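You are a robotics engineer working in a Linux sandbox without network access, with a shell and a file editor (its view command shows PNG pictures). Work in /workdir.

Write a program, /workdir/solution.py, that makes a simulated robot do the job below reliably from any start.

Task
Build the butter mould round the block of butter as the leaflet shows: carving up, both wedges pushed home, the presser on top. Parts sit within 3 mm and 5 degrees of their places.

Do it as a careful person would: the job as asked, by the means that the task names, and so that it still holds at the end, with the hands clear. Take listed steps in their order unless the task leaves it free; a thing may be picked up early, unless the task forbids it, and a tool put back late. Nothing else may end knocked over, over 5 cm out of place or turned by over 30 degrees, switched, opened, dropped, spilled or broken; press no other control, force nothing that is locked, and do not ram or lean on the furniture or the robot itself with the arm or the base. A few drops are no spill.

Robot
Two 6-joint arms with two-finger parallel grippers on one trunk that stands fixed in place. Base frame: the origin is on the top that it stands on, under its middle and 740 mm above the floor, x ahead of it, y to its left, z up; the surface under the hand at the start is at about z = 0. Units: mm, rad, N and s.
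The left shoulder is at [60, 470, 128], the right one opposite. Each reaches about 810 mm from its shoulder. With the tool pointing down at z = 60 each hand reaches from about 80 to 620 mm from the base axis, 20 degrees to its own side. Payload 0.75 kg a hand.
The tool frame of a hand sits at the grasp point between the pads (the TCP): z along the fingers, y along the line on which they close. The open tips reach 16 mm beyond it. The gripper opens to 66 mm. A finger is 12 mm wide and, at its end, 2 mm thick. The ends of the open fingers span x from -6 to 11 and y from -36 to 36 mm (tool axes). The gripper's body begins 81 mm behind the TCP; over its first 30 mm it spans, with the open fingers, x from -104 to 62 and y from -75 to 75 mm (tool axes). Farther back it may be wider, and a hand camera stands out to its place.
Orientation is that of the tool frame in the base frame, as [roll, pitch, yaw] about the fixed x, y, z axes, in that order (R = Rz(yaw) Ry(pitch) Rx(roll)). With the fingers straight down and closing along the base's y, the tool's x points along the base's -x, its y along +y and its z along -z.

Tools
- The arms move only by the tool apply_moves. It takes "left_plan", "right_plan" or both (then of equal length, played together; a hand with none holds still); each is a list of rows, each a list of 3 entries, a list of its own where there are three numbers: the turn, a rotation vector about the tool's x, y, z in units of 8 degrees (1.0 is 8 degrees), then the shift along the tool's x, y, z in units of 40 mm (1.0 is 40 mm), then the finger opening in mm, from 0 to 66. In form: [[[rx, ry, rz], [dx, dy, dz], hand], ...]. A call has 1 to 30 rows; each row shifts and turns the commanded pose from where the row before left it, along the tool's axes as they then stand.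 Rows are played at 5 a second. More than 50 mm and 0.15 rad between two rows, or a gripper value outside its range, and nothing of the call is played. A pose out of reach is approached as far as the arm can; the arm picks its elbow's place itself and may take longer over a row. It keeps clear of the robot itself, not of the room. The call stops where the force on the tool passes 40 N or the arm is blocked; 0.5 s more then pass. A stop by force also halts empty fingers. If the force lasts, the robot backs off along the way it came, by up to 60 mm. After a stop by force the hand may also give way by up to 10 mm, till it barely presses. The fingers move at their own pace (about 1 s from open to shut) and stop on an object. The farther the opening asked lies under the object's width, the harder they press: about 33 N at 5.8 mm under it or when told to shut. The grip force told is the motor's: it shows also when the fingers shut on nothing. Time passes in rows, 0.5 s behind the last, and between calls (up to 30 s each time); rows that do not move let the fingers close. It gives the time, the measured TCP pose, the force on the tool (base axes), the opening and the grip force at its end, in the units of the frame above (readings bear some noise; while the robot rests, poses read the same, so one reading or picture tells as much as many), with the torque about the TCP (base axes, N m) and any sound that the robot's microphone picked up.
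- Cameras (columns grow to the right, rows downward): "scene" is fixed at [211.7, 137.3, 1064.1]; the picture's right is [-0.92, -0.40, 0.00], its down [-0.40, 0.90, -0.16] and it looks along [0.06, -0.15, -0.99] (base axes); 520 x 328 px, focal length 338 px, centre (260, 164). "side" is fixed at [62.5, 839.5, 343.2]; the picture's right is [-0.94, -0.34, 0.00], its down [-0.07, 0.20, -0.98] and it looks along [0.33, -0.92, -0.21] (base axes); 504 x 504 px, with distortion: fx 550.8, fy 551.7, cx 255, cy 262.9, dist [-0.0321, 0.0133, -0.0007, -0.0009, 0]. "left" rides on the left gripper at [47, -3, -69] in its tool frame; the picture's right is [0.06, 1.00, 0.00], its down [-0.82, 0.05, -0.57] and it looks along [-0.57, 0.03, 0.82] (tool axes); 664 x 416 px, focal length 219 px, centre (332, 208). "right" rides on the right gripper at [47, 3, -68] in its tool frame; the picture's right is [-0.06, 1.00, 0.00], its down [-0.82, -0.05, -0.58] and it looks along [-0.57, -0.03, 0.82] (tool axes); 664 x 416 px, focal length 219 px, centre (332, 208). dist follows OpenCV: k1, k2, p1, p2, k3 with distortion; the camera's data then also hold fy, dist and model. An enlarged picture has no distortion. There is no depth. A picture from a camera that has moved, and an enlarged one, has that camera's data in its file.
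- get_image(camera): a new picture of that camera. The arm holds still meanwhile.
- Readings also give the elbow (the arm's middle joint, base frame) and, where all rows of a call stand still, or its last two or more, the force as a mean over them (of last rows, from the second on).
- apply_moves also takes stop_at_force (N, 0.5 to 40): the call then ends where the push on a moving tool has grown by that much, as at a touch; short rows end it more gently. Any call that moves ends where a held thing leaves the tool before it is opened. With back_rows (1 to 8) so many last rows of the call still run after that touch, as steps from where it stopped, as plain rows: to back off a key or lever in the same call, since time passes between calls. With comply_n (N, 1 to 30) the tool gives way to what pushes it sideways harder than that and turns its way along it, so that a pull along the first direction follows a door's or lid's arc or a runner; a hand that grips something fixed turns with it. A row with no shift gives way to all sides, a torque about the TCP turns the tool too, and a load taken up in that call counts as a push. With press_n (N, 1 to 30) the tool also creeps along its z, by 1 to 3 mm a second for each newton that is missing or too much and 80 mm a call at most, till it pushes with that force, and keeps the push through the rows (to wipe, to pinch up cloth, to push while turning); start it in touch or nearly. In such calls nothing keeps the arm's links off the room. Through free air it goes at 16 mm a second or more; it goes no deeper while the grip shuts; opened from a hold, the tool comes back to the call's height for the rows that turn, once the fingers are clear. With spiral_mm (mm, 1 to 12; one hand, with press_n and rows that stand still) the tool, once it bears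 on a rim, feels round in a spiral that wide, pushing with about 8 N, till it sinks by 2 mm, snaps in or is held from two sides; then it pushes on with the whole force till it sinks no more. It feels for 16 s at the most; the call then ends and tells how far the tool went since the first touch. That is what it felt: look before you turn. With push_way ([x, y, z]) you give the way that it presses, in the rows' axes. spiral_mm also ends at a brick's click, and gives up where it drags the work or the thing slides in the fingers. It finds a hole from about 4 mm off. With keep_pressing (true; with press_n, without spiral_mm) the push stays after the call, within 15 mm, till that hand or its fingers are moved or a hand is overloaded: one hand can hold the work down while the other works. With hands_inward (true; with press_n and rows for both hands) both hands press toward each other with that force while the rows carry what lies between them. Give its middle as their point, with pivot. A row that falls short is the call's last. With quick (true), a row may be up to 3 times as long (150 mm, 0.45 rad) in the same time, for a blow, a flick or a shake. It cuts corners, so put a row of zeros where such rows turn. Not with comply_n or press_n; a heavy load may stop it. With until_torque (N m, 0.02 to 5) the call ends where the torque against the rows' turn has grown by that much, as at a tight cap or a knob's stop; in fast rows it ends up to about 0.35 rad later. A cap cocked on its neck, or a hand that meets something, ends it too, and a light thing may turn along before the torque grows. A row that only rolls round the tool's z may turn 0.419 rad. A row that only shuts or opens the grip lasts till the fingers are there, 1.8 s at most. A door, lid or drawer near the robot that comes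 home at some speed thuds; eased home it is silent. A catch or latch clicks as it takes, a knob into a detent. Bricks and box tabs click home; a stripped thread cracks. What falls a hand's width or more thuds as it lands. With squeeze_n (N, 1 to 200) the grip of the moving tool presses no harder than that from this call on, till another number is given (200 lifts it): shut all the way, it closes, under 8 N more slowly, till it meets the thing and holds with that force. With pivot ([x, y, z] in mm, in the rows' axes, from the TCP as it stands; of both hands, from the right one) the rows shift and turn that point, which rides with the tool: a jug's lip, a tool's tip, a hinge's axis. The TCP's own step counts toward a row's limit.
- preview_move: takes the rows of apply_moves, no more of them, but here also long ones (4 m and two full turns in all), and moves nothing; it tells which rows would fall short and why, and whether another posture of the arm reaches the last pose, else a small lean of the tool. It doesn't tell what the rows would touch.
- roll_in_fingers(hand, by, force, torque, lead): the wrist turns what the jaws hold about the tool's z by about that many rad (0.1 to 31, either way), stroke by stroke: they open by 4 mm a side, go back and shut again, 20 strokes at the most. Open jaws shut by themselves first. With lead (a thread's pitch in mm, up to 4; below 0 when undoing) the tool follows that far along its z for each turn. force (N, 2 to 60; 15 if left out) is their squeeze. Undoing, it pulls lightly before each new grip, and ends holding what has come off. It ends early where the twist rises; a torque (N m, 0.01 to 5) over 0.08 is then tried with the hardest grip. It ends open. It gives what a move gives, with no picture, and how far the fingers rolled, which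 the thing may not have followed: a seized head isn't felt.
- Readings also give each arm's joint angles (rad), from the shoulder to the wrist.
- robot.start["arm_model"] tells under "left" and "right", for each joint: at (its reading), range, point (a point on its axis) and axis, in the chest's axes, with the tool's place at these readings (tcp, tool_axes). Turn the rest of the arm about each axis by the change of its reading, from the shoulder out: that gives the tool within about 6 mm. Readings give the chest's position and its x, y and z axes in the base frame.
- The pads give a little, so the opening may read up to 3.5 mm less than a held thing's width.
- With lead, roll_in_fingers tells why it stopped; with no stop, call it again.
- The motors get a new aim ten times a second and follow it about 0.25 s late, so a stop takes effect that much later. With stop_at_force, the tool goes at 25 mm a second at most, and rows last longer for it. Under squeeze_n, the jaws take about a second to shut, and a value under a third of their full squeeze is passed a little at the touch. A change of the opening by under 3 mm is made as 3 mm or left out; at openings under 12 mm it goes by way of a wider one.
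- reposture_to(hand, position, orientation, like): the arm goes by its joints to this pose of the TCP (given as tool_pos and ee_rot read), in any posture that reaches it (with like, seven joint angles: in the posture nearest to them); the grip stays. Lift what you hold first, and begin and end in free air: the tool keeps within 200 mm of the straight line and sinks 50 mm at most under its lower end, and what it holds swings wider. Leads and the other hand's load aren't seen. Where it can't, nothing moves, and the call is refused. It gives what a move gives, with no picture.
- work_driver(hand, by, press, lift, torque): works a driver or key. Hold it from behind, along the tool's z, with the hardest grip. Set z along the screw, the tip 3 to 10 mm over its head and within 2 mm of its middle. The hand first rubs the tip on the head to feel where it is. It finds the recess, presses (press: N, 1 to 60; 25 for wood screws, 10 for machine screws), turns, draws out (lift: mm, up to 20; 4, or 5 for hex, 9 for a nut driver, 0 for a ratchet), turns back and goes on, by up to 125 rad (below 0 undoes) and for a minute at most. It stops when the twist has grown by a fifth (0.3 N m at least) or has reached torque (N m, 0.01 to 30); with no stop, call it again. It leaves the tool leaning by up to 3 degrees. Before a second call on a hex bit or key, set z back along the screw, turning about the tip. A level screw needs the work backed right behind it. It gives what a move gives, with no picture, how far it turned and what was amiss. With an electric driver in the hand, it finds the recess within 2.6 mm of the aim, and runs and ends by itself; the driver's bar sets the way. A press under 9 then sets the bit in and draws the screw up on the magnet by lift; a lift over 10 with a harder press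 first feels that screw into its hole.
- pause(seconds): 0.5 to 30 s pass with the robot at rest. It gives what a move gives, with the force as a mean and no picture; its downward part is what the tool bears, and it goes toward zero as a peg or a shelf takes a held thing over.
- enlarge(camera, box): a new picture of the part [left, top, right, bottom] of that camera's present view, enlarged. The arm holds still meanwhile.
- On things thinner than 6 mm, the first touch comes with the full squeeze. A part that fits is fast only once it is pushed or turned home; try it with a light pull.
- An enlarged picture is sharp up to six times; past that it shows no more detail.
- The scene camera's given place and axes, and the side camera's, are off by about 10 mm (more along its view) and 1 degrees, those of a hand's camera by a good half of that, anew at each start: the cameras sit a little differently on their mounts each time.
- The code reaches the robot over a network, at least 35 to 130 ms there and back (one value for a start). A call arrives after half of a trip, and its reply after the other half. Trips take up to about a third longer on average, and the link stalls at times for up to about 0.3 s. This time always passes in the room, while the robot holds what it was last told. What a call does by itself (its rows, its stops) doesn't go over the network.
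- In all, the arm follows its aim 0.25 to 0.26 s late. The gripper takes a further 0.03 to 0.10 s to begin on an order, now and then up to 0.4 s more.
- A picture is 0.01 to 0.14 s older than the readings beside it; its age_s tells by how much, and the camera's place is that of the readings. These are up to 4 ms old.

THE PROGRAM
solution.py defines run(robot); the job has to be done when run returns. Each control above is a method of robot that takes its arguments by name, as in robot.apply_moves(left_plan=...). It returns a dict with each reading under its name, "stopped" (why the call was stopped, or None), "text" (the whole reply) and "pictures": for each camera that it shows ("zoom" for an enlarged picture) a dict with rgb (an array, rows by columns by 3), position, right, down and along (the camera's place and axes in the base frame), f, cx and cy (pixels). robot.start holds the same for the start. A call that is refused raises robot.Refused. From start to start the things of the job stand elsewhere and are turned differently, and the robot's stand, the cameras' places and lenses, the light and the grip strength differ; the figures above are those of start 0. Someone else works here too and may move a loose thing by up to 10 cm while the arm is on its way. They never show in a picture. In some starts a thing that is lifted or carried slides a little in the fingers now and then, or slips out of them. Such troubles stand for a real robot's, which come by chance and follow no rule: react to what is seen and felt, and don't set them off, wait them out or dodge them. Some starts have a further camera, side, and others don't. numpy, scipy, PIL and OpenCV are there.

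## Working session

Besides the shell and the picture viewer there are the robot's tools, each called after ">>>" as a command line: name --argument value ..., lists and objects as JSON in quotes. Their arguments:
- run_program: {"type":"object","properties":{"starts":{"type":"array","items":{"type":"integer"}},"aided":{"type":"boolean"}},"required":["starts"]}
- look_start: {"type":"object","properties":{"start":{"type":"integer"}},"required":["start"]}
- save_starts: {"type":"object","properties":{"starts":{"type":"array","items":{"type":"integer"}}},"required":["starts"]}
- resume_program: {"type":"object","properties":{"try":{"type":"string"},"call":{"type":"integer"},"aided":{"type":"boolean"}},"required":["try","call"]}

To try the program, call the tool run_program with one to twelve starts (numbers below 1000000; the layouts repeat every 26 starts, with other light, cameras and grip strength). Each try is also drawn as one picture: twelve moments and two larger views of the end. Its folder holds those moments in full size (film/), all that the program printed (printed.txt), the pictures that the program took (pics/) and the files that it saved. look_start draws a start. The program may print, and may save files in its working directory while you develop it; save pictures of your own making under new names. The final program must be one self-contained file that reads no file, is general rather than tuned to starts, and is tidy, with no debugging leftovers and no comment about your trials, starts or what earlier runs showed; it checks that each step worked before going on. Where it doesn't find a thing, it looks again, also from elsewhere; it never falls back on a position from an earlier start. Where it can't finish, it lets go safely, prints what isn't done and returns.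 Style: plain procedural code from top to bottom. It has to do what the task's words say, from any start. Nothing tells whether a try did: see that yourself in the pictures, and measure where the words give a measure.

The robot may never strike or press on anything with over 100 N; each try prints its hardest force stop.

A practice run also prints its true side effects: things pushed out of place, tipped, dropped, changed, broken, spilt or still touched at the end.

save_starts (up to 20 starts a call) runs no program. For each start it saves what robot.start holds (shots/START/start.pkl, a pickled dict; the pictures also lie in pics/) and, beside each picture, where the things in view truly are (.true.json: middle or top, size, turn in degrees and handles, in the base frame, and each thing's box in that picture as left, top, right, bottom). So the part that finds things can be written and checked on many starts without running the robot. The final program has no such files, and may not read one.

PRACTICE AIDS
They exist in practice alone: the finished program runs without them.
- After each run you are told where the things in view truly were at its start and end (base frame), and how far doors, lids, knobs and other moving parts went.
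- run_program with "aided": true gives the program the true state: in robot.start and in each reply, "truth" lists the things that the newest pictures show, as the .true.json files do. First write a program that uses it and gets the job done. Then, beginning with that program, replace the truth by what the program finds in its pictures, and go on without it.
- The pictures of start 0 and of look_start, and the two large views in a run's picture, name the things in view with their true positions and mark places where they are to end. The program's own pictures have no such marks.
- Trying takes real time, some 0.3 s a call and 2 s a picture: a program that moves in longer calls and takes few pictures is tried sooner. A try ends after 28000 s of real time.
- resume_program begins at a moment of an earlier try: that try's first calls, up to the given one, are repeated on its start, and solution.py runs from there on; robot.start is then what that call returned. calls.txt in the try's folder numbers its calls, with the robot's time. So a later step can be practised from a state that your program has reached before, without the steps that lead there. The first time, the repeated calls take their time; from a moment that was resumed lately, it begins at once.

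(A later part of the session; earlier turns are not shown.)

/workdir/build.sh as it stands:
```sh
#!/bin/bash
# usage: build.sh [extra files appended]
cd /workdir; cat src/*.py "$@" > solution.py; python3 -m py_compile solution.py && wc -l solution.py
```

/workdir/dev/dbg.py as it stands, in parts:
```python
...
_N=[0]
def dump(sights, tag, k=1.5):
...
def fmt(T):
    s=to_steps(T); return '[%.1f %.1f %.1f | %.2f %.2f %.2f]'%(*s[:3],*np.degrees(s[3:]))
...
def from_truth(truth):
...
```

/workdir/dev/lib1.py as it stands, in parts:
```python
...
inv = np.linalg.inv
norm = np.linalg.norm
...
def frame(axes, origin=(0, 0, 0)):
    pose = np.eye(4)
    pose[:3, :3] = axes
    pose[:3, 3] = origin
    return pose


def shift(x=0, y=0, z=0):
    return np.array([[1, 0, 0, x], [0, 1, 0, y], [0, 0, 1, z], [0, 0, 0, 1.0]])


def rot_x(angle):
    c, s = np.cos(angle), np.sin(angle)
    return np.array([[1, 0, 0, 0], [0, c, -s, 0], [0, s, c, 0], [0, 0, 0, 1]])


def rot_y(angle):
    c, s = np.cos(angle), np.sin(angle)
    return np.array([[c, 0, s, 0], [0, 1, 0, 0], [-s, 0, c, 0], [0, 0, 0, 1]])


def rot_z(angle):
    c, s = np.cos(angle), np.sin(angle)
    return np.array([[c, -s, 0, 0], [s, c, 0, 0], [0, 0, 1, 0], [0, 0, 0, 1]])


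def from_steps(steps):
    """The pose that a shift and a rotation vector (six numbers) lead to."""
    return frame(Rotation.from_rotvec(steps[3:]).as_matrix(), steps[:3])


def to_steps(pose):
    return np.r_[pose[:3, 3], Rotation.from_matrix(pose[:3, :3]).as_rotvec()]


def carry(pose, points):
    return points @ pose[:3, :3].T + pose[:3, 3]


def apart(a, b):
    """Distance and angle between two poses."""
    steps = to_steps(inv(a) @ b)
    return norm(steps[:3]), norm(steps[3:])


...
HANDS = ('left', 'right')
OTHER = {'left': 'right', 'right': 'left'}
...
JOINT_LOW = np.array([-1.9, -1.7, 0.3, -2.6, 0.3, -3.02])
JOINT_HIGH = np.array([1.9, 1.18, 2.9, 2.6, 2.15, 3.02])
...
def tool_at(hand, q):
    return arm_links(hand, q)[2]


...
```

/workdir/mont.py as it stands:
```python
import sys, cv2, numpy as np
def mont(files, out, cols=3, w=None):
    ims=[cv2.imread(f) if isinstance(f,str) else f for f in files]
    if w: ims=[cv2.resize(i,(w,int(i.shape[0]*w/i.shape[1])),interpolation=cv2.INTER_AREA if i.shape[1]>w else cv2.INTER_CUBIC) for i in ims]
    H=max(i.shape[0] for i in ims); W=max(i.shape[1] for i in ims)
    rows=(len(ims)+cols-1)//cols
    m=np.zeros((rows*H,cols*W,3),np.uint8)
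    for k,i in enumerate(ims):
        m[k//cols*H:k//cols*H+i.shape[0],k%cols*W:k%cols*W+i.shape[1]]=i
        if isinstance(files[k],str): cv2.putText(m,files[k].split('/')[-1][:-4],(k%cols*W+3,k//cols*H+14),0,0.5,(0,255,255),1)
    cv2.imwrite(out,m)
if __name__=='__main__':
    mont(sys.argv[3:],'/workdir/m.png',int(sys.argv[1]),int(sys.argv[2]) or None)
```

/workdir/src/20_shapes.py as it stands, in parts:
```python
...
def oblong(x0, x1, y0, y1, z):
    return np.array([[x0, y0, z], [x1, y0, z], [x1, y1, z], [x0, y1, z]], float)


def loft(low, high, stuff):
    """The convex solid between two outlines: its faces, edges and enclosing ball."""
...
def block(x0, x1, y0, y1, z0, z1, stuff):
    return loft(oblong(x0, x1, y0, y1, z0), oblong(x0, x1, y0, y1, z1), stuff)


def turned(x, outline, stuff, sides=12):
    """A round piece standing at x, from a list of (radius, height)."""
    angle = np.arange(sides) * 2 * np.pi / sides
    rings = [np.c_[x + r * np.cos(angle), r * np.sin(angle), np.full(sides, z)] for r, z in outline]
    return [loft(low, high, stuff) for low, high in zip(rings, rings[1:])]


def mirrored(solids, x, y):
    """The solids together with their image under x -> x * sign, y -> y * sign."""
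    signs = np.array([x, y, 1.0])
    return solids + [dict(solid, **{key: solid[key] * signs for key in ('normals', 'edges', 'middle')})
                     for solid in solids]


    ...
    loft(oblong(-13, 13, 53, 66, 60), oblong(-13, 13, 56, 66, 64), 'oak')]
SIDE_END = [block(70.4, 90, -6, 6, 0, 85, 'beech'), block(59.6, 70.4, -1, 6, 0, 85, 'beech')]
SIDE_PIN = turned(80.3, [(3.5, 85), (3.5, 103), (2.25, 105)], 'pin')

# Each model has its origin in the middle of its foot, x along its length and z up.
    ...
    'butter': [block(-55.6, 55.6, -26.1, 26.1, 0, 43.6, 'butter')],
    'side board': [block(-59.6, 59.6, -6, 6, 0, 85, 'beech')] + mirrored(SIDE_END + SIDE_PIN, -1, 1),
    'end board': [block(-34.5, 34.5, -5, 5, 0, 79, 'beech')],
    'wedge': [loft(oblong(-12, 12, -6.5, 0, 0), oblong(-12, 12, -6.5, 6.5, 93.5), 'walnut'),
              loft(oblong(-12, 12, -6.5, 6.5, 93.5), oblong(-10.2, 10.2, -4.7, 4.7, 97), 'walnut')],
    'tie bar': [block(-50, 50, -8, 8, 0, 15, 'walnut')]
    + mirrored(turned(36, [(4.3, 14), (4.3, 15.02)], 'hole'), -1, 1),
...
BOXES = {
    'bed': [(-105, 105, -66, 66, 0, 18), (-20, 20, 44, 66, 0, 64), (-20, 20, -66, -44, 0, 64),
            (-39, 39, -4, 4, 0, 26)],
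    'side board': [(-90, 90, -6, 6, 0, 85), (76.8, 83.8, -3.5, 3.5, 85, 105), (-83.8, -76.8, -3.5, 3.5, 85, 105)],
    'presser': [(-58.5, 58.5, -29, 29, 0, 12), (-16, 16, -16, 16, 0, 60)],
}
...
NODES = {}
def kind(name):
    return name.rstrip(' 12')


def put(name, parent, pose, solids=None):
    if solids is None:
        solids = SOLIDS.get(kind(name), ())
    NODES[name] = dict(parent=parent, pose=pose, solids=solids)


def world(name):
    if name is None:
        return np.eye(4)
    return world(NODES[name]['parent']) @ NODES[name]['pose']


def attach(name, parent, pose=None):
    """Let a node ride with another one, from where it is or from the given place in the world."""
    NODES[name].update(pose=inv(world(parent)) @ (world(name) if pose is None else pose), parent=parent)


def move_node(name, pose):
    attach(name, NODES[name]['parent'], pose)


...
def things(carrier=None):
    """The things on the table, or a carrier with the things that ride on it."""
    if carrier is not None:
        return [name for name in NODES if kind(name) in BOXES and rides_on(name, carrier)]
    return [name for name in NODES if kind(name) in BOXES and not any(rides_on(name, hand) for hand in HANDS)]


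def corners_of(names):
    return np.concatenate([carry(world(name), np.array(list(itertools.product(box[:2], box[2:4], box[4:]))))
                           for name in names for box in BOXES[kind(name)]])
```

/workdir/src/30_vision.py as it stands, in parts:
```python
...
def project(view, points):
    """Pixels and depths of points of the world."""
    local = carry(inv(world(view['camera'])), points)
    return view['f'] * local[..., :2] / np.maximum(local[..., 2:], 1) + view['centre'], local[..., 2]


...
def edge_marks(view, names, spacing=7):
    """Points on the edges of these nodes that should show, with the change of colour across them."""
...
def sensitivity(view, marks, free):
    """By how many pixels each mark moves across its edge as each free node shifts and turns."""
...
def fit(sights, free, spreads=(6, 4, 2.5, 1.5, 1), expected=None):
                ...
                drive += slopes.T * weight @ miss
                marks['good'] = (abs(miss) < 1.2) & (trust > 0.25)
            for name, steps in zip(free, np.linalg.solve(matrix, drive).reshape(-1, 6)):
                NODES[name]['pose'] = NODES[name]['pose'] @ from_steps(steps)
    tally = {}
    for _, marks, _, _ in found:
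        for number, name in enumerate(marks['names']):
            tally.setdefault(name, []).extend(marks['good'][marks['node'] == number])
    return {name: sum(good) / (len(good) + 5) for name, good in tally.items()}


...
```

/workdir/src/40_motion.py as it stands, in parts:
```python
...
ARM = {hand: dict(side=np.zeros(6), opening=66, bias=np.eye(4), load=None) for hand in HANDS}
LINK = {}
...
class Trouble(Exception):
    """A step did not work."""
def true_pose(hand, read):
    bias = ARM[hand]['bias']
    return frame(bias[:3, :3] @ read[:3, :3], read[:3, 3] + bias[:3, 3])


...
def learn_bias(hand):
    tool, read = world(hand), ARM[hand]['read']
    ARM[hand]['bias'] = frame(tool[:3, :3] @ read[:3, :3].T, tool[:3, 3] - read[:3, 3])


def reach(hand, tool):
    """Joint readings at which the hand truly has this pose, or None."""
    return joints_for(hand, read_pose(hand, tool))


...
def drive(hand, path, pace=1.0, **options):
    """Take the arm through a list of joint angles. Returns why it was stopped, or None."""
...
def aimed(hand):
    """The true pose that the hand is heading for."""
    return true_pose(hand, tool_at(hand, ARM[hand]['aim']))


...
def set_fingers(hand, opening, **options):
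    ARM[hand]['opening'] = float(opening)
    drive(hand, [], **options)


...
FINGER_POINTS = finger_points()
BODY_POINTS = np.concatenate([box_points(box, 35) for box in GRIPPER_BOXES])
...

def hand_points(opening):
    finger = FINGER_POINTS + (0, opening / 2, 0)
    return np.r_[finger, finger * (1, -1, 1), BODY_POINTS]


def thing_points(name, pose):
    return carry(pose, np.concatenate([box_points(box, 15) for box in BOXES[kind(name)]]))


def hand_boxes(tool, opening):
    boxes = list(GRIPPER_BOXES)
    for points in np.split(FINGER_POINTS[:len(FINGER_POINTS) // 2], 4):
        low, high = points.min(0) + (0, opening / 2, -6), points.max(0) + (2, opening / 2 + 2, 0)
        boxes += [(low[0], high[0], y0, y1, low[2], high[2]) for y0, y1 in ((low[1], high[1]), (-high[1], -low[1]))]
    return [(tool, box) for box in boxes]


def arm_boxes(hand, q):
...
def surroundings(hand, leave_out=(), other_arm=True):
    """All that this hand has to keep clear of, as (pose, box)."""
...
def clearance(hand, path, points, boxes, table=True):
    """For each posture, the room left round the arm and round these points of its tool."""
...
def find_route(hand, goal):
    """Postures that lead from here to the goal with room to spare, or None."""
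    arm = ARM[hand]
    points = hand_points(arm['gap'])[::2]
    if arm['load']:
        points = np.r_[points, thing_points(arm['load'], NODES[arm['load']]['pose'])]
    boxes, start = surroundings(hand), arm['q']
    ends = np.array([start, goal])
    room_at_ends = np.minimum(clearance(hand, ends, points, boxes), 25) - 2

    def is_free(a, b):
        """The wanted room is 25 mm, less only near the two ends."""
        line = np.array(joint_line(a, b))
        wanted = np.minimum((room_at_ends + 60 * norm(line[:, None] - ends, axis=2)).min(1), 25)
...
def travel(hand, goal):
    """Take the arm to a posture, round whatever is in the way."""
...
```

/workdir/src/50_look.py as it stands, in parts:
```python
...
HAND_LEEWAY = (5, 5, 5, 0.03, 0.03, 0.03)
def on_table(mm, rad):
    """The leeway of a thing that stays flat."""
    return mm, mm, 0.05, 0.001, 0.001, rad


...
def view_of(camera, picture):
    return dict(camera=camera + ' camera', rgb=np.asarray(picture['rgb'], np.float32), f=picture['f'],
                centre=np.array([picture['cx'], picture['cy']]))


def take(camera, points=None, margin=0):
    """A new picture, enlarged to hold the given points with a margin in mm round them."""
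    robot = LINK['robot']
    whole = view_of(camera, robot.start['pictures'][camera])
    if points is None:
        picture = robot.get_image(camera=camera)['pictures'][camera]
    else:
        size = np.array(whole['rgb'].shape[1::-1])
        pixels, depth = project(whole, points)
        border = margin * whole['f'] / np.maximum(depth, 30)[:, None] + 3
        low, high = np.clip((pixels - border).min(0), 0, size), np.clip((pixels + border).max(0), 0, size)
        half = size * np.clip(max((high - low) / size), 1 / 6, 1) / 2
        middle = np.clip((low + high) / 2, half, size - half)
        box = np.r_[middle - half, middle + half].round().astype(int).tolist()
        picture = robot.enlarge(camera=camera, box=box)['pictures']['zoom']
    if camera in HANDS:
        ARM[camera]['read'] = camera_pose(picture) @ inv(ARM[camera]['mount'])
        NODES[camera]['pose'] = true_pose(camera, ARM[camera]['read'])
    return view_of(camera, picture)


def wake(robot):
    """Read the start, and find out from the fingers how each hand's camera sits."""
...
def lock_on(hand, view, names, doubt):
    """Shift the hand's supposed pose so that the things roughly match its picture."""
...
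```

View /workdir/m.png

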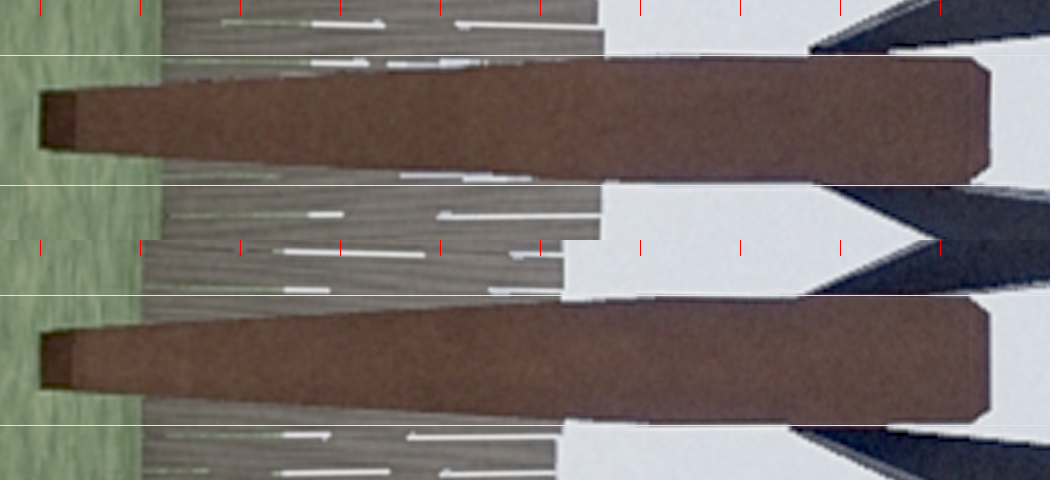

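```bash
cd /workdir
python3 - <<'E'
p='/workdir/src/20_shapes.py'; s=open(p).read()
s=s.replace("""SIDE_END = [block(70.4, 90, -6, 6, 0, 85, 'beech'), block(59.6, 70.4, -1, 6, 0, 85, 'beech')]
SIDE_PIN = turned(80.3, [(3.5, 85), (3.5, 103), (2.25, 105)], 'pin')
""","""SIDE_END = [block(70.4, 90, -6, 6, 4.5, 85, 'beech'), block(59.6, 70.4, -1, 6, 4.5, 85, 'beech')] + turned(
    80.3, [(3.5, 85), (3.5, 103), (2.25, 105)], 'pin')
WEDGE_OUTLINES = [oblong(-x, x, -y, y, z)
                  for x, y, z in ((10, 3, 0), (12, 3.23, 4), (12, 6.5, 60), (12, 6.5, 95), (10, 4.5, 97))]
""")
s=s.replace("""    'side board': [block(-59.6, 59.6, -6, 6, 0, 85, 'beech')] + mirrored(SIDE_END + SIDE_PIN, -1, 1),
    'end board': [block(-34.5, 34.5, -5, 5, 0, 79, 'beech')],
    'wedge': [loft(oblong(-12, 12, -6.5, 0, 0), oblong(-12, 12, -6.5, 6.5, 93.5), 'walnut'),
              loft(oblong(-12, 12, -6.5, 6.5, 93.5), oblong(-10.2, 10.2, -4.7, 4.7, 97), 'walnut')],
""","""    'side board': [block(-59.6, 59.6, -6, 6, 4.5, 85, 'beech'), bevelled_foot(90, 6)] + mirrored(SIDE_END, -1, 1),
    'end board': [block(-34.5, 34.5, -5, 5, 4.5, 79, 'beech'), bevelled_foot(34.5, 5)],
    'wedge': [loft(low, high, 'walnut') for low, high in zip(WEDGE_OUTLINES, WEDGE_OUTLINES[1:])],
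""")
s=s.replace("""def turned(x,""","""def bevelled_foot(x, y):
    return loft(oblong(2.3 - x, x - 2.3, 2.3 - y, y - 2.3, 0), oblong(-x, x, -y, y, 4.5), 'beech')


def turned(x,""")
open(p,'w').write(s)

p='/workdir/src/30_vision.py'; s=open(p).read()
s=s.replace("""    return {name: sum(good) / (len(good) + 5) for name, good in tally.items()}""","""    return {name: float(sum(good)) / (len(good) + 5) for name, good in tally.items()}""")
open(p,'w').write(s)

p='/workdir/src/40_motion.py'; s=open(p).read()
s=s.replace("""def hand_points(opening):
    finger = FINGER_POINTS + (0, opening / 2, 0)
    return np.r_[finger, finger * (1, -1, 1), BODY_POINTS]
""","""def jaw_points(opening):
    finger = FINGER_POINTS + (0, opening / 2, 0)
    return np.r_[finger, finger * (1, -1, 1)]


def hand_points(opening):
    return np.r_[jaw_points(opening)[::2], BODY_POINTS]
""")
s=s.replace("hand_points(arm['gap'])[::2]","hand_points(arm['gap'])")
s=s.replace("""        points = np.r_[points, thing_points(arm['load'], NODES[arm['load']]['pose'])]""","""        points = np.r_[points, thing_points(arm['load'], inv(world(hand)) @ world(arm['load']))]""")
open(p,'w').write(s)
E
cat >> src/50_look.py <<'E'


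def base_of(name):
    """The thing on the table that this one stands in or on."""
    while NODES[name]['parent'] is not None:
        name = NODES[name]['parent']
    return name


def examine(hand, name, doubt):
    """Look at a thing and what it stands in, with a hand's camera. Returns the share of its edges found."""
    base = base_of(name)
    names = things(base)
    free = {hand: HAND_LEEWAY, base: on_table(doubt / 2, doubt / 200)}
    if name != base:
        free[name] = (0.7, 0.7, 0.5, 0.01, 0.005, 0.005)
    view = take(hand, corners_of(names), doubt + 5)
    before = {node: NODES[node]['pose'] for node in free}
    if doubt > 5:
        lock_on(hand, view, names, doubt)
    share = fit([(view, names)], free, expected=before)
    if min(share[name], share[base]) < 0.4:
        for node, pose in before.items():
            NODES[node]['pose'] = pose
    learn_bias(hand)
    return min(share[name], share[base])


def watch(hand, part, doubt=0, helped=True):
    """Look at a part and at the mould with both hands. Returns the share of the part's edges found."""
    mould = [name for name in things('bed') if name != part]
    held = ARM[hand]['load'] == part
    hands = HANDS if helped else (hand,)
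    sights = [(take(each, corners_of(mould + [part]), doubt + 8), mould + [part]) for each in hands]
    free = {each: HAND_LEEWAY for each in hands} | {'bed': on_table(1, 0.005)}
    free |= {hand + ' grip': (2, 0.5, 2, 0.025, 0.04, 0.015)} if held else {part: (2, 2, 2, 0.02, 0.02, 0.03)}
    before = {node: NODES[node]['pose'] for node in free}
    if doubt:
        lock_on(hand, sights[hands.index(hand)][0], mould, doubt)
    share = fit(sights, free, expected=before)
    for each in hands:
        learn_bias(each)
    return min(share[part], share['bed'])
E
cat > src/70_plan.py <<'E'


# ---------------------------------------------------------------- how the parts go together

HALF_TURN = rot_z(np.pi)
PAD = shift(3.5, 0, 13)
# For each kind of part, in the leaflet's order:
#   seats    its places on the bed
#   entry    heights over the seat at which it is lined up on its way down
#   grips    (places along it, height, turns of the jaws, width between them)
#   lift     how far it goes straight up when it is taken
#   squeeze  the grip force
PARTS = {
    'plate': dict(seats=[shift(z=18)], entry=(11,), lift=25, squeeze=200,
                  grips=[((0, 15, 30, 42), 8, (0,), 58)]),
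    'butter': dict(seats=[shift(z=33)], entry=(5,), lift=25, squeeze=5.5,
                   grips=[((0,), 32, (0,), 53)]),
    'side board': dict(seats=[turn @ shift(y=36, z=12) for turn in (np.eye(4), HALF_TURN)], entry=(70, 9), lift=35,
                       squeeze=200, grips=[((0, 22, 44), 72, (0,), 12)]),
    'end board': dict(seats=[shift(x=x, z=18) @ rot_z(np.pi / 2) for x in (-65, 65)], entry=(83,), lift=35,
                      squeeze=200, grips=[((0, 11, 22), 68, (0,), 10)]),
    'wedge': dict(seats=[turn @ shift(y=45, z=21) @ rot_x(-0.058) for turn in (np.eye(4), HALF_TURN)],
                  entry=(81, 46), lift=45, squeeze=200, grips=[((0,), 87, (0,), 13), ((0,), 87, (90,), 24)]),
    'tie bar': dict(seats=[shift(x=x, z=97) @ rot_z(np.pi / 2) for x in (-80.3, 80.3)], entry=(23,), lift=25,
                    squeeze=200, grips=[((0, 10, 20), 8, (0,), 16)]),
    'presser': dict(seats=[shift(z=77)], entry=(24,), lift=25, squeeze=200,
                    grips=[((0,), 47, (0, 45, 90, 135), 32)]),
}


def ways_round(part, seat):
    """A side board has its grooves inward; every other part fits both ways round."""
    return [seat] if kind(part) == 'side board' else [seat, seat @ HALF_TURN]


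def grasps(part):
    """The ways to hold a part, with the tool's pose in the part's axes, the most natural first."""
    found = []
    for places, height, turns, width in PARTS[kind(part)]['grips']:
        places = sorted({sign * place for place in places for sign in (-1, 1)})
        for place, turn, flip, lean in itertools.product(places, turns, (0, 180), range(-50, 51, 10)):
            pose = shift(x=place, z=height) @ rot_z(np.radians(turn + flip)) @ rot_y(np.radians(lean))
            found.append(dict(pose=pose @ rot_x(np.pi) @ inv(PAD), width=width,
                              cost=(lean / 35) ** 2 + (place / 45) ** 2))
    return sorted(found, key=lambda grasp: grasp['cost'])


def opening_for(grasp, room):
    return min(66, grasp['width'] + 2 * room)


def strain(hand, tools, opening, boxes):
    """How awkward these tool poses are for the arm: near its limits or near things. Infinite if impossible."""
    path = [reach(hand, tool) for tool in tools]
    if any(q is None for q in path) or np.ptp(path, axis=0).max() > 1.2:
        return np.inf
    stretch = min(q[2] for q in path)
    limit = min(np.minimum(JOINT_HIGH - q, q - JOINT_LOW).min() for q in path)
    if stretch < 0.5 or limit < 0.07:
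        return np.inf
    room = min(clearance(hand, path, jaw_points(opening), boxes, False).min() + 2,
               clearance(hand, path, BODY_POINTS, boxes).min() - 8)
    if room < 4:
        return np.inf
    return (max(0, 12 - room) / 8) ** 2 + (max(0, 0.95 - stretch) / 0.35) ** 2 + (max(0, 0.2 - limit) / 0.15) ** 2


def backed(tool, distance):
    return tool @ shift(z=-distance)


def taking_strain(hand, part, pose, grasp, boxes):
    tool = pose @ grasp['pose']
    tools = [tool, backed(tool, 25), backed(tool, 55), shift(z=PARTS[kind(part)]['lift']) @ tool]
    return strain(hand, tools, opening_for(grasp, 11), boxes)


def seating_strain(hand, part, seat, grasp, boxes):
    tool = world('bed') @ seat @ grasp['pose']
    top = PARTS[kind(part)]['entry'][0] + 15
    tools = [tool, backed(tool, 30), shift(z=top / 2) @ tool, shift(z=top) @ tool]
    return strain(hand, tools, opening_for(grasp, 4), boxes)


def plan_direct(parts, seats):
    """The best way for one hand to take one of these parts to one of these seats, or None."""
    best = dict(cost=6)
    for part, hand in itertools.product(parts, HANDS):
        boxes = surroundings(hand, [part], False)
        for grasp in grasps(part):
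            if grasp['cost'] >= best['cost']:
                break
            taking = None
            for seat in (way for seat in seats for way in ways_round(part, seat)):
                cost = grasp['cost'] + seating_strain(hand, part, seat, grasp, boxes)
                if cost < best['cost'] and taking is None:
                    taking = taking_strain(hand, part, world(part), grasp, surroundings(hand, (), False))
                if cost < best['cost'] and cost + taking < best['cost']:
                    best = dict(cost=cost + taking, part=part, hand=hand, grasp=grasp, seat=seat)
    return best if 'part' in best else None


def lookouts(hand, target, boxes):
    """Postures from which a hand's camera sees a point, at most two from each side."""
    for bearing in np.radians(range(0, 360, 20)):
        for rise in np.radians((30, 48)):
            for distance, lean in itertools.product((250, 310, 380), np.radians((20, 5, 40))):
                facing = shift(*target) @ rot_z(bearing)
                eye = carry(facing, distance * np.array([np.cos(rise), 0, np.sin(rise)]))
                tool = frame((facing @ rot_y(lean) @ rot_x(np.pi))[:3, :3], eye)
                q = reach(hand, tool @ shift(*-NODES[hand + ' camera']['pose'][:3, 3]))
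                if q is not None and q[2] > 0.6 and clearance(hand, [q], hand_points(66), boxes)[0] > 35:
                    yield q
                    break


def blind_view(hand, points):
    """What an enlarged picture of these points would be like, without taking it."""
    view = view_of(hand, LINK['robot'].start['pictures'][hand])
    box = zoom_box(view, points, 8)
    scale = view['rgb'].shape[1] / (box[2] - box[0])
    return dict(view, f=view['f'] * scale, centre=(view['centre'] - box[:2]) * scale)


def plan_lookout(hand, part, seat, in_hand):
    """The posture from which the other hand best sees the part go into its seat, or None."""
    helper, entry = OTHER[hand], PARTS[kind(part)]['entry']
    kept = {name: dict(node) for name, node in NODES.items()}
    boxes = surroundings(helper, [part], False)
    for height in (entry[0] + 25, 0, entry[-1]):
        tool = shift(z=height) @ world('bed') @ seat @ inv(in_hand)
        boxes += hand_boxes(tool, 40) + [(tool @ in_hand, BOXES[kind(part)][0])]
        if reach(hand, tool) is not None:
            boxes += arm_boxes(hand, reach(hand, tool))
    move_node(hand, tool)
    attach(part, None, tool @ in_hand)
    names = [name for name in things('bed') if name != part] + [part]
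    points = corners_of(names)

    def knowledge(each):
        view = blind_view(each, points)
        marks = edge_marks(view, names, 12)
        slopes = sensitivity(view, marks, [part, hand, helper])
        return slopes.T * np.where(norm(marks['change'], axis=1) > 0.2, 1, 0.2) @ slopes

    known = knowledge(hand) + np.diag(np.tile(1 / np.array(HAND_LEEWAY) ** 2, 3))
    best = (np.inf, None)
    for q in lookouts(helper, (tool @ in_hand)[:3, 3] * (0.5, 0.5, 1) + world('bed')[:3, 3] / 2, boxes):
        move_node(helper, true_pose(helper, tool_at(helper, q)))
        doubt = np.diag(inv(known + knowledge(helper)))[:6] @ np.array([1, 1, 1, 50, 50, 50]) ** 2
        if doubt < best[0]:
            best = (doubt, q)
    NODES.update(kept)
    return best[1]
E
python3 - <<'E'
p='/workdir/src/50_look.py'; s=open(p).read()
a=s.index("def take("); b=s.index("    if camera in HANDS:")
s=s[:a]+'''def zoom_box(whole, points, margin):
    """The part of a camera's whole view that holds these points, with a margin in mm round them."""
    size = np.array(whole['rgb'].shape[1::-1])
    pixels, depth = project(whole, points)
    border = margin * whole['f'] / np.maximum(depth, 30)[:, None] + 3
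    low, high = np.clip((pixels - border).min(0), 0, size), np.clip((pixels + border).max(0), 0, size)
    half = size * np.clip(max((high - low) / size), 1 / 6, 1) / 2
    middle = np.clip((low + high) / 2, half, size - half)
    return np.r_[middle - half, middle + half].round().astype(int).tolist()


def take(camera, points=None, margin=0):
    """A new picture, enlarged round the points if there are any."""
    robot = LINK['robot']
    if points is None:
        picture = robot.get_image(camera=camera)['pictures'][camera]
    else:
        box = zoom_box(view_of(camera, robot.start['pictures'][camera]), points, margin)
        picture = robot.enlarge(camera=camera, box=box)['pictures']['zoom']
'''+s[b:]
open(p,'w').write(s)
E
cat > src/80_work.py <<'E'


# ---------------------------------------------------------------- the work

PARKED = np.array([0, -0.3, 1.3, 0, 1.9, 0])


def park(hand):
    if abs(ARM[hand]['q'] - PARKED).max() > 0.1:
        travel(hand, PARKED)


def travel_to(hand, tool):
    q = reach(hand, tool)
    if q is None:
        raise Trouble(f'the {hand} hand cannot reach that far')
    travel(hand, q)


def in_hand(hand):
    return inv(world(hand)) @ world(ARM[hand]['load'])


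def close_on(hand, part, grasp):
    """Shut the jaws on a part and make sure that they have it."""
    arm = ARM[hand]
    set_fingers(hand, 0, squeeze_n=PARTS[kind(part)]['squeeze'])
    drive(hand, [arm['aim']] * 2)
    if not -4.5 < arm['gap'] - grasp['width'] < 2:
        raise Trouble(f'the {hand} hand did not get hold of the {kind(part)}')
    miss = to_steps(inv(PAD) @ inv(world(hand)) @ world(part) @ grasp['pose'] @ PAD)
    put(hand + ' grip', hand, PAD)
    attach(part, hand + ' grip', world(hand + ' grip') @ from_steps(miss * (1, 0, 1, 0.5, 1, 0))
           @ inv(grasp['pose'] @ PAD))
    arm['load'], arm['width'] = part, grasp['width']


def let_go(hand, parent):
    arm = ARM[hand]
    attach(arm['load'], parent)
    arm['load'] = None
    set_fingers(hand, min(66, arm['width'] + 8), squeeze_n=200)
    drive(hand, [arm['aim']] * 2)


def pick_up(hand, part, grasp):
    set_fingers(hand, opening_for(grasp, 11))
    travel_to(hand, backed(world(part) @ grasp['pose'], 55))
    if examine(hand, part, 25) < 0.4:
        raise Trouble(f'the {kind(part)} is not where it was')
    for distance in (22, 7):
        go_to(hand, backed(world(part) @ grasp['pose'], distance))
        examine(hand, part, 4)
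    go_to(hand, world(part) @ grasp['pose'])
    close_on(hand, part, grasp)
    push_to(hand, shift(z=PARTS[kind(part)]['lift']) @ aimed(hand), 5)


def misfit(part, seat):
    """How far the corners of a part's foot are from their places: sideways at most, and upward, each."""
    foot = oblong(*BOXES[kind(part)][0][:4], 0)
    error = carry(inv(world('bed')) @ world(part), foot) - carry(seat, foot)
    return norm(error[:, :2], axis=1).max(), error[:, 2]


def over_seat(hand, seat, height):
    """The tool pose that holds the hand's load so high over its seat."""
    return world('bed') @ seat @ shift(z=height) @ inv(in_hand(hand))


def line_up(hand, part, seat, height, helped):
    for _ in range(4):
        go_to(hand, over_seat(hand, seat, height), 6)
        watch(hand, part, 0, helped)
        sideways, upward = misfit(part, seat @ shift(z=height))
        if sideways < 1 and abs(upward).max() < 2.5:
            return


def set_in(hand, part, seat):
    helper, entry = OTHER[hand], PARTS[kind(part)]['entry']
    lookout = plan_lookout(hand, part, seat, in_hand(hand))
    helped = lookout is not None
    if helped:
        set_fingers(helper, 66)
        travel(helper, lookout)
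        examine(helper, 'bed', 30)
    travel_to(hand, over_seat(hand, seat, entry[0] + 15))
    watch(hand, part, 25, helped)
    for height in entry:
        line_up(hand, part, seat, height, helped)
    push_to(hand, over_seat(hand, seat, -3), 3)
    watch(hand, part, 0, helped)
    print('   seated', part, misfit(part, seat), ARM[hand]['force'])
    let_go(hand, 'bed')
    push_to(hand, backed(world(hand), 30), 6)
    watch(hand, part, 0, helped)
    print('   left', part, misfit(part, seat))
E
cat >> dev/dbg.py <<'E'
def rack_truth():
    for n in list(NODES):
        r={'side board':'long rack','end board':'short rack','wedge':'wedge rack'}.get(kind(n))
        if r and r in NODES: attach(n,r)
import time as _time
_fit=fit
def fit(sights,free,*a,**k):
    r=_fit(sights,free,*a,**k)
    if VERB[0]:
        dump(sights,'fit',1); print('  fit%03d'%(_N[0]-1),' '.join('%s:%.2f'%(n.replace(' ',''),v) for n,v in r.items()),*[h[0]+fmt(frame(world(h)[:3,:3]@ARM[h]['read'][:3,:3].T,world(h)[:3,3]-ARM[h]['read'][:3,3])) for h in HANDS if h in free])
    return r
VERB=[1]
_note=note
_CALLS=[0]
def note(reply):
    for k in reply:
        if 'sound' in k or 'hear' in k: print('  SOUND',k,reply[k])
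    if reply.get('stopped'): print('  STOP',reply['stopped'])
    _note(reply)
_misfit=misfit
def misfit(part,seat):
    r=_misfit(part,seat); print('    misfit %.2f'%r[0],r[1],fmt(inv(seat)@inv(world('bed'))@world(part))); return r
_go_to=go_to; _push_to=push_to; _log=[]
def push_to(hand,goal,*a,**k):
    r=_push_to(hand,goal,*a,**k); _log.append('%.1f'%apart(world(hand),goal)[0]); return r
def go_to(hand,goal,*a,**k):
    _log.clear(); _go_to(hand,goal,*a,**k); print('    go',*_log,(ARM[hand]['q']-reach(hand,goal))*1000)
E
cat > dev/exp3.py <<'E'


def run(robot):
    wake(robot); from_truth(robot.start['truth']); rack_truth()
    for h in HANDS: park(h)
    for k,spec in PARTS.items():
        seats=list(spec['seats']); parts=[n for n in things() if kind(n)==k]
        while seats:
            t=_time.time(); p=plan_direct(parts,seats)
            print('PLAN',k,p and (p['part'],p['hand'],round(p['cost'],2),fmt(p['grasp']['pose']@PAD@rot_x(np.pi))),'%.1fs'%(_time.time()-t))
            if p is None: return
            park(OTHER[p['hand']])
            pick_up(p['hand'],p['part'],p['grasp']); set_in(p['hand'],p['part'],p['seat'])
            parts.remove(p['part']); seats=[s for s in seats if norm(s[:3,3]-p['seat'][:3,3])>5]
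    for h in HANDS: park(h)
E
./build.sh dev/dbg.py dev/exp3.py
```

```text
1179 solution.py
```

>>> run_program --starts '[10]' --aided true

```text
start 10: the program crashed; ended at 122 s after 88 calls; force stops 0; side effects: mould butter is still touched; picture: runs/011_start10/film.png
truly, at the start (base frame, mm): butter mould bed middle [269.0, 44.0, 32.0], turned -7.0 degrees; carved wheat plate middle [263.0, 202.0, 8.0], turned -21.0 degrees; block of cold butter middle [237.0, 425.0, 28.0], turned -87.0 degrees; grooved side board middle [427.0, 263.0, 61.0], turned -83.0 degrees; grooved side board middle [478.0, 269.0, 61.0], turned -83.0 degrees; end board middle [441.0, -111.0, 48.0], turned -23.0 degrees; end board middle [489.0, -131.0, 48.0], turned -23.0 degrees; wedge middle [341.0, -217.0, 57.0], turned -93.0 degrees; tie bar middle [103.0, -186.0, 8.0], turned -67.0 degrees; wedge middle [338.0, -279.0, 57.0], turned -93.0 degrees; tie bar middle [191.0, -335.0, 8.0], turned -92.0 degrees; presser middle [231.0, -86.0, 30.0], turned 9.0 degrees; long drying block middle [452.0, 266.0, 12.0], turned -83.0 degrees; wedge block middle [339.0, -248.0, 18.0], turned -93.0 degrees; short drying block middle [465.0, -121.0, 12.0], turned -113.0 degrees; butter slab middle [271.0, 417.0, 3.0], turned -68.0 degrees
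truly, at the end (base frame, mm): butter mould bed middle [269.0, 44.0, 32.0], turned -7.0 degrees; carved wheat plate middle [270.0, 44.0, 26.0], turned 173.0 degrees; block of cold butter middle [236.0, 425.0, 52.0], turned -87.0 degrees; grooved side board middle [427.0, 263.0, 61.0], turned -83.0 degrees; grooved side board middle [478.0, 269.0, 61.0], turned -83.0 degrees; end board middle [441.0, -111.0, 48.0], turned -23.0 degrees; end board middle [489.0, -131.0, 48.0], turned -23.0 degrees; wedge middle [341.0, -217.0, 57.0], turned -93.0 degrees; tie bar middle [103.0, -186.0, 8.0], turned -67.0 degrees; wedge middle [338.0, -279.0, 57.0], turned -93.0 degrees; tie bar middle [191.0, -335.0, 8.0], turned -92.0 degrees; presser middle [231.0, -86.0, 30.0], turned 9.0 degrees; butter slab middle [271.0, 417.0, 3.0], turned -68.0 degrees; long drying block middle [452.0, 266.0, 12.0], turned -83.0 degrees; wedge block middle [339.0, -248.0, 18.0], turned -93.0 degrees; short drying block middle [465.0, -121.0, 12.0], turned -113.0 degrees
2 -8.3 1.0 | -1.89 1.60 1.04] r[0.6 0.8 4.9 | 1.65 -0.53 -0.22]
    misfit 2.52 [1.43 0.96 0.97 1.44] [-2.2 -0.9 1.2 | 0.01 0.23 -0.19]
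    go 1.5 2.4 2.8 1.2 [ 2.64 -1.2   1.25 -7.25  0.18  2.86]
  fit009 bed:0.92 plate:0.81 l[-8.2 -8.5 0.8 | -1.87 1.63 1.02] r[0.5 0.9 4.9 | 1.66 -0.54 -0.22]
    misfit 1.28 [1.8  1.03 0.79 1.57] [-0.5 -1.1 1.3 | -0.23 0.38 -0.06]
    go 1.6 2.7 1.0 1.2 [ 0.87  0.28 -0.52 -5.4  -7.73 -1.9 ]
  fit010 bed:0.92 plate:0.87 l[-8.0 -8.7 1.1 | -1.89 1.61 1.02] r[0.6 0.9 4.8 | 1.65 -0.52 -0.20]
    misfit 1.30 [1.3  0.29 0.45 1.46] [-1.1 0.2 0.9 | 0.16 0.49 -0.23]
  fit011 bed:0.88 plate:0.94 l[-8.1 -8.4 1.1 | -1.86 1.58 1.10] r[0.5 0.9 4.9 | 1.64 -0.53 -0.19]
    misfit 0.86 [ 0.36 -0.23 -0.    0.58] [-0.8 -0.2 0.2 | 0.22 0.28 0.05]
   seated plate (np.float64(0.8603145141755602), array([ 0.36, -0.23, -0.  ,  0.58])) [ 0.3 -0.8  2.6]
  fit012 bed:0.92 plate:0.95 l[-8.2 -8.6 1.0 | -1.86 1.60 0.95] r[0.4 0.9 4.9 | 1.64 -0.55 -0.23]
    misfit 0.87 [-0.06 -0.12 -0.23 -0.17] [-0.8 -0.3 -0.1 | -0.10 0.03 0.03]
   left plate (np.float64(0.867619605213844), array([-0.06, -0.12, -0.23, -0.17]))
PLAN butter ('butter', 'left', np.float64(0.17), '[0.0 0.0 32.0 | -0.00 0.00 0.00]') 0.2s
  fit013 butter:0.87 l[-7.0 -7.9 1.9 | -2.88 0.44 0.83]
    go 3.0 2.4 2.0 2.0 [-3.41  7.94 -2.42 -6.48 -0.56  3.42]
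  fit014 butter:0.88 l[-8.3 -8.6 1.9 | -2.80 0.16 1.00]
    go 1.2 2.0 2.8 3.3 [  0.71 -13.17  -0.47   6.07  11.68  -9.19]
  fit015 butter:0.84 l[-8.4 -9.4 2.3 | -2.42 -0.96 1.09]
    go 2.2 2.5 3.0 3.2 [  4.24 -10.     3.98  -1.24   7.69   7.86]
  fit016 bed:0.91 plate:0.90 r[-0.4 1.1 6.8 | 2.91 0.34 -0.00]
Traceback (most recent call last):
  File "solution.py", line 1177, in run
    pick_up(p['hand'],p['part'],p['grasp']); set_in(p['hand'],p['part'],p['seat'])
                                             ~~~~~~^^^^^^^^^^^^^^^^^^^^^^^^^^^^^^^
  File "solution.py", line 1098, in set_in
    travel_to(hand, over_seat(hand, seat, entry[0] + 15))
    ~~~~~~~~~^^^^^^^^^^^^^^^^^^^^^^^^^^^^^^^^^^^^^^^^^^^^
  File "solution.py", line 1027, in travel_to
    travel(hand, q)
    ~~~~~~^^^^^^^^^
  File "solution.py", line 729, in travel
    raise Trouble(f'no clear way for the {hand} hand')
<run_path>.Trouble: no clear way for the left hand
```

```bash
cd /workdir; head -30 runs/011_start10/printed.txt | cut -c1-170; python3 mont.py 2 990 runs/011_start10/d0{05,07,11,16}*.jpg
```

```text
  fit000 leftfinger1:0.88 leftfinger2:0.89
  fit001 rightfinger1:0.91 rightfinger2:0.91
PLAN plate ('plate', 'left', np.float64(1.7), '[30.0 0.0 8.0 | 15.69 -0.00 179.32]') 2.0s
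  fit002 plate:0.96 l[-0.4 -0.8 1.0 | -2.01 0.04 0.07]
    go 1.5 1.3 2.2 1.1 [-0.86  0.77 -0.69  4.06  1.21 -1.06]
  fit003 plate:0.97 l[-0.3 0.5 1.1 | -3.12 0.39 0.15]
    go 2.2 2.5 1.6 2.3 [ 0.58 -0.39  0.23 -6.25 10.02  6.69]
  fit004 plate:0.97 l[-0.7 0.4 1.1 | -3.24 0.52 0.20]
    go 2.9 1.8 1.7 2.2 [ 0.48 -2.87  1.76 -3.53  6.    2.87]
  fit005 bed:0.95 r[0.3 0.5 4.7 | 1.69 -0.51 -0.17]
  fit006 bed:0.92 plate:0.84 l[-8.0 -9.0 1.0 | -1.95 1.78 0.90] r[0.7 0.8 4.8 | 1.67 -0.54 -0.21]
    go 1.9 1.3 2.2 1.5 [-2.02 -1.97 -0.83 -0.16  0.51  7.71]
  fit007 bed:0.91 plate:0.87 l[-8.3 -8.4 0.8 | -1.86 1.62 1.03] r[0.8 0.9 4.8 | 1.67 -0.53 -0.21]
    misfit 3.36 [2.   1.24 1.47 2.23] [-0.8 -2.3 1.7 | 0.23 0.37 0.80]
    go 1.3 1.9 2.2 2.0 [-5.01  1.17 -0.8  -0.5  -2.35 -8.03]
  fit008 bed:0.89 plate:0.84 l[-8.2 -8.3 1.0 | -1.89 1.60 1.04] r[0.6 0.8 4.9 | 1.65 -0.53 -0.22]
    misfit 2.52 [1.43 0.96 0.97 1.44] [-2.2 -0.9 1.2 | 0.01 0.23 -0.19]
    go 1.5 2.4 2.8 1.2 [ 2.64 -1.2   1.25 -7.25  0.18  2.86]
  fit009 bed:0.92 plate:0.81 l[-8.2 -8.5 0.8 | -1.87 1.63 1.02] r[0.5 0.9 4.9 | 1.66 -0.54 -0.22]
    misfit 1.28 [1.8  1.03 0.79 1.57] [-0.5 -1.1 1.3 | -0.23 0.38 -0.06]
    go 1.6 2.7 1.0 1.2 [ 0.87  0.28 -0.52 -5.4  -7.73 -1.9 ]
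  fit010 bed:0.92 plate:0.87 l[-8.0 -8.7 1.1 | -1.89 1.61 1.02] r[0.6 0.9 4.8 | 1.65 -0.52 -0.20]
    misfit 1.30 [1.3  0.29 0.45 1.46] [-1.1 0.2 0.9 | 0.16 0.49 -0.23]
  fit011 bed:0.88 plate:0.94 l[-8.1 -8.4 1.1 | -1.86 1.58 1.10] r[0.5 0.9 4.9 | 1.64 -0.53 -0.19]
    misfit 0.86 [ 0.36 -0.23 -0.    0.58] [-0.8 -0.2 0.2 | 0.22 0.28 0.05]
   seated plate (np.float64(0.8603145141755602), array([ 0.36, -0.23, -0.  ,  0.58])) [ 0.3 -0.8  2.6]
  fit012 bed:0.92 plate:0.95 l[-8.2 -8.6 1.0 | -1.86 1.60 0.95] r[0.4 0.9 4.9 | 1.64 -0.55 -0.23]
    misfit 0.87 [-0.06 -0.12 -0.23 -0.17] [-0.8 -0.3 -0.1 | -0.10 0.03 0.03]
   left plate (np.float64(0.867619605213844), array([-0.06, -0.12, -0.23, -0.17]))
PLAN butter ('butter', 'left', np.float64(0.17), '[0.0 0.0 32.0 | -0.00 0.00 0.00]') 0.2s
```

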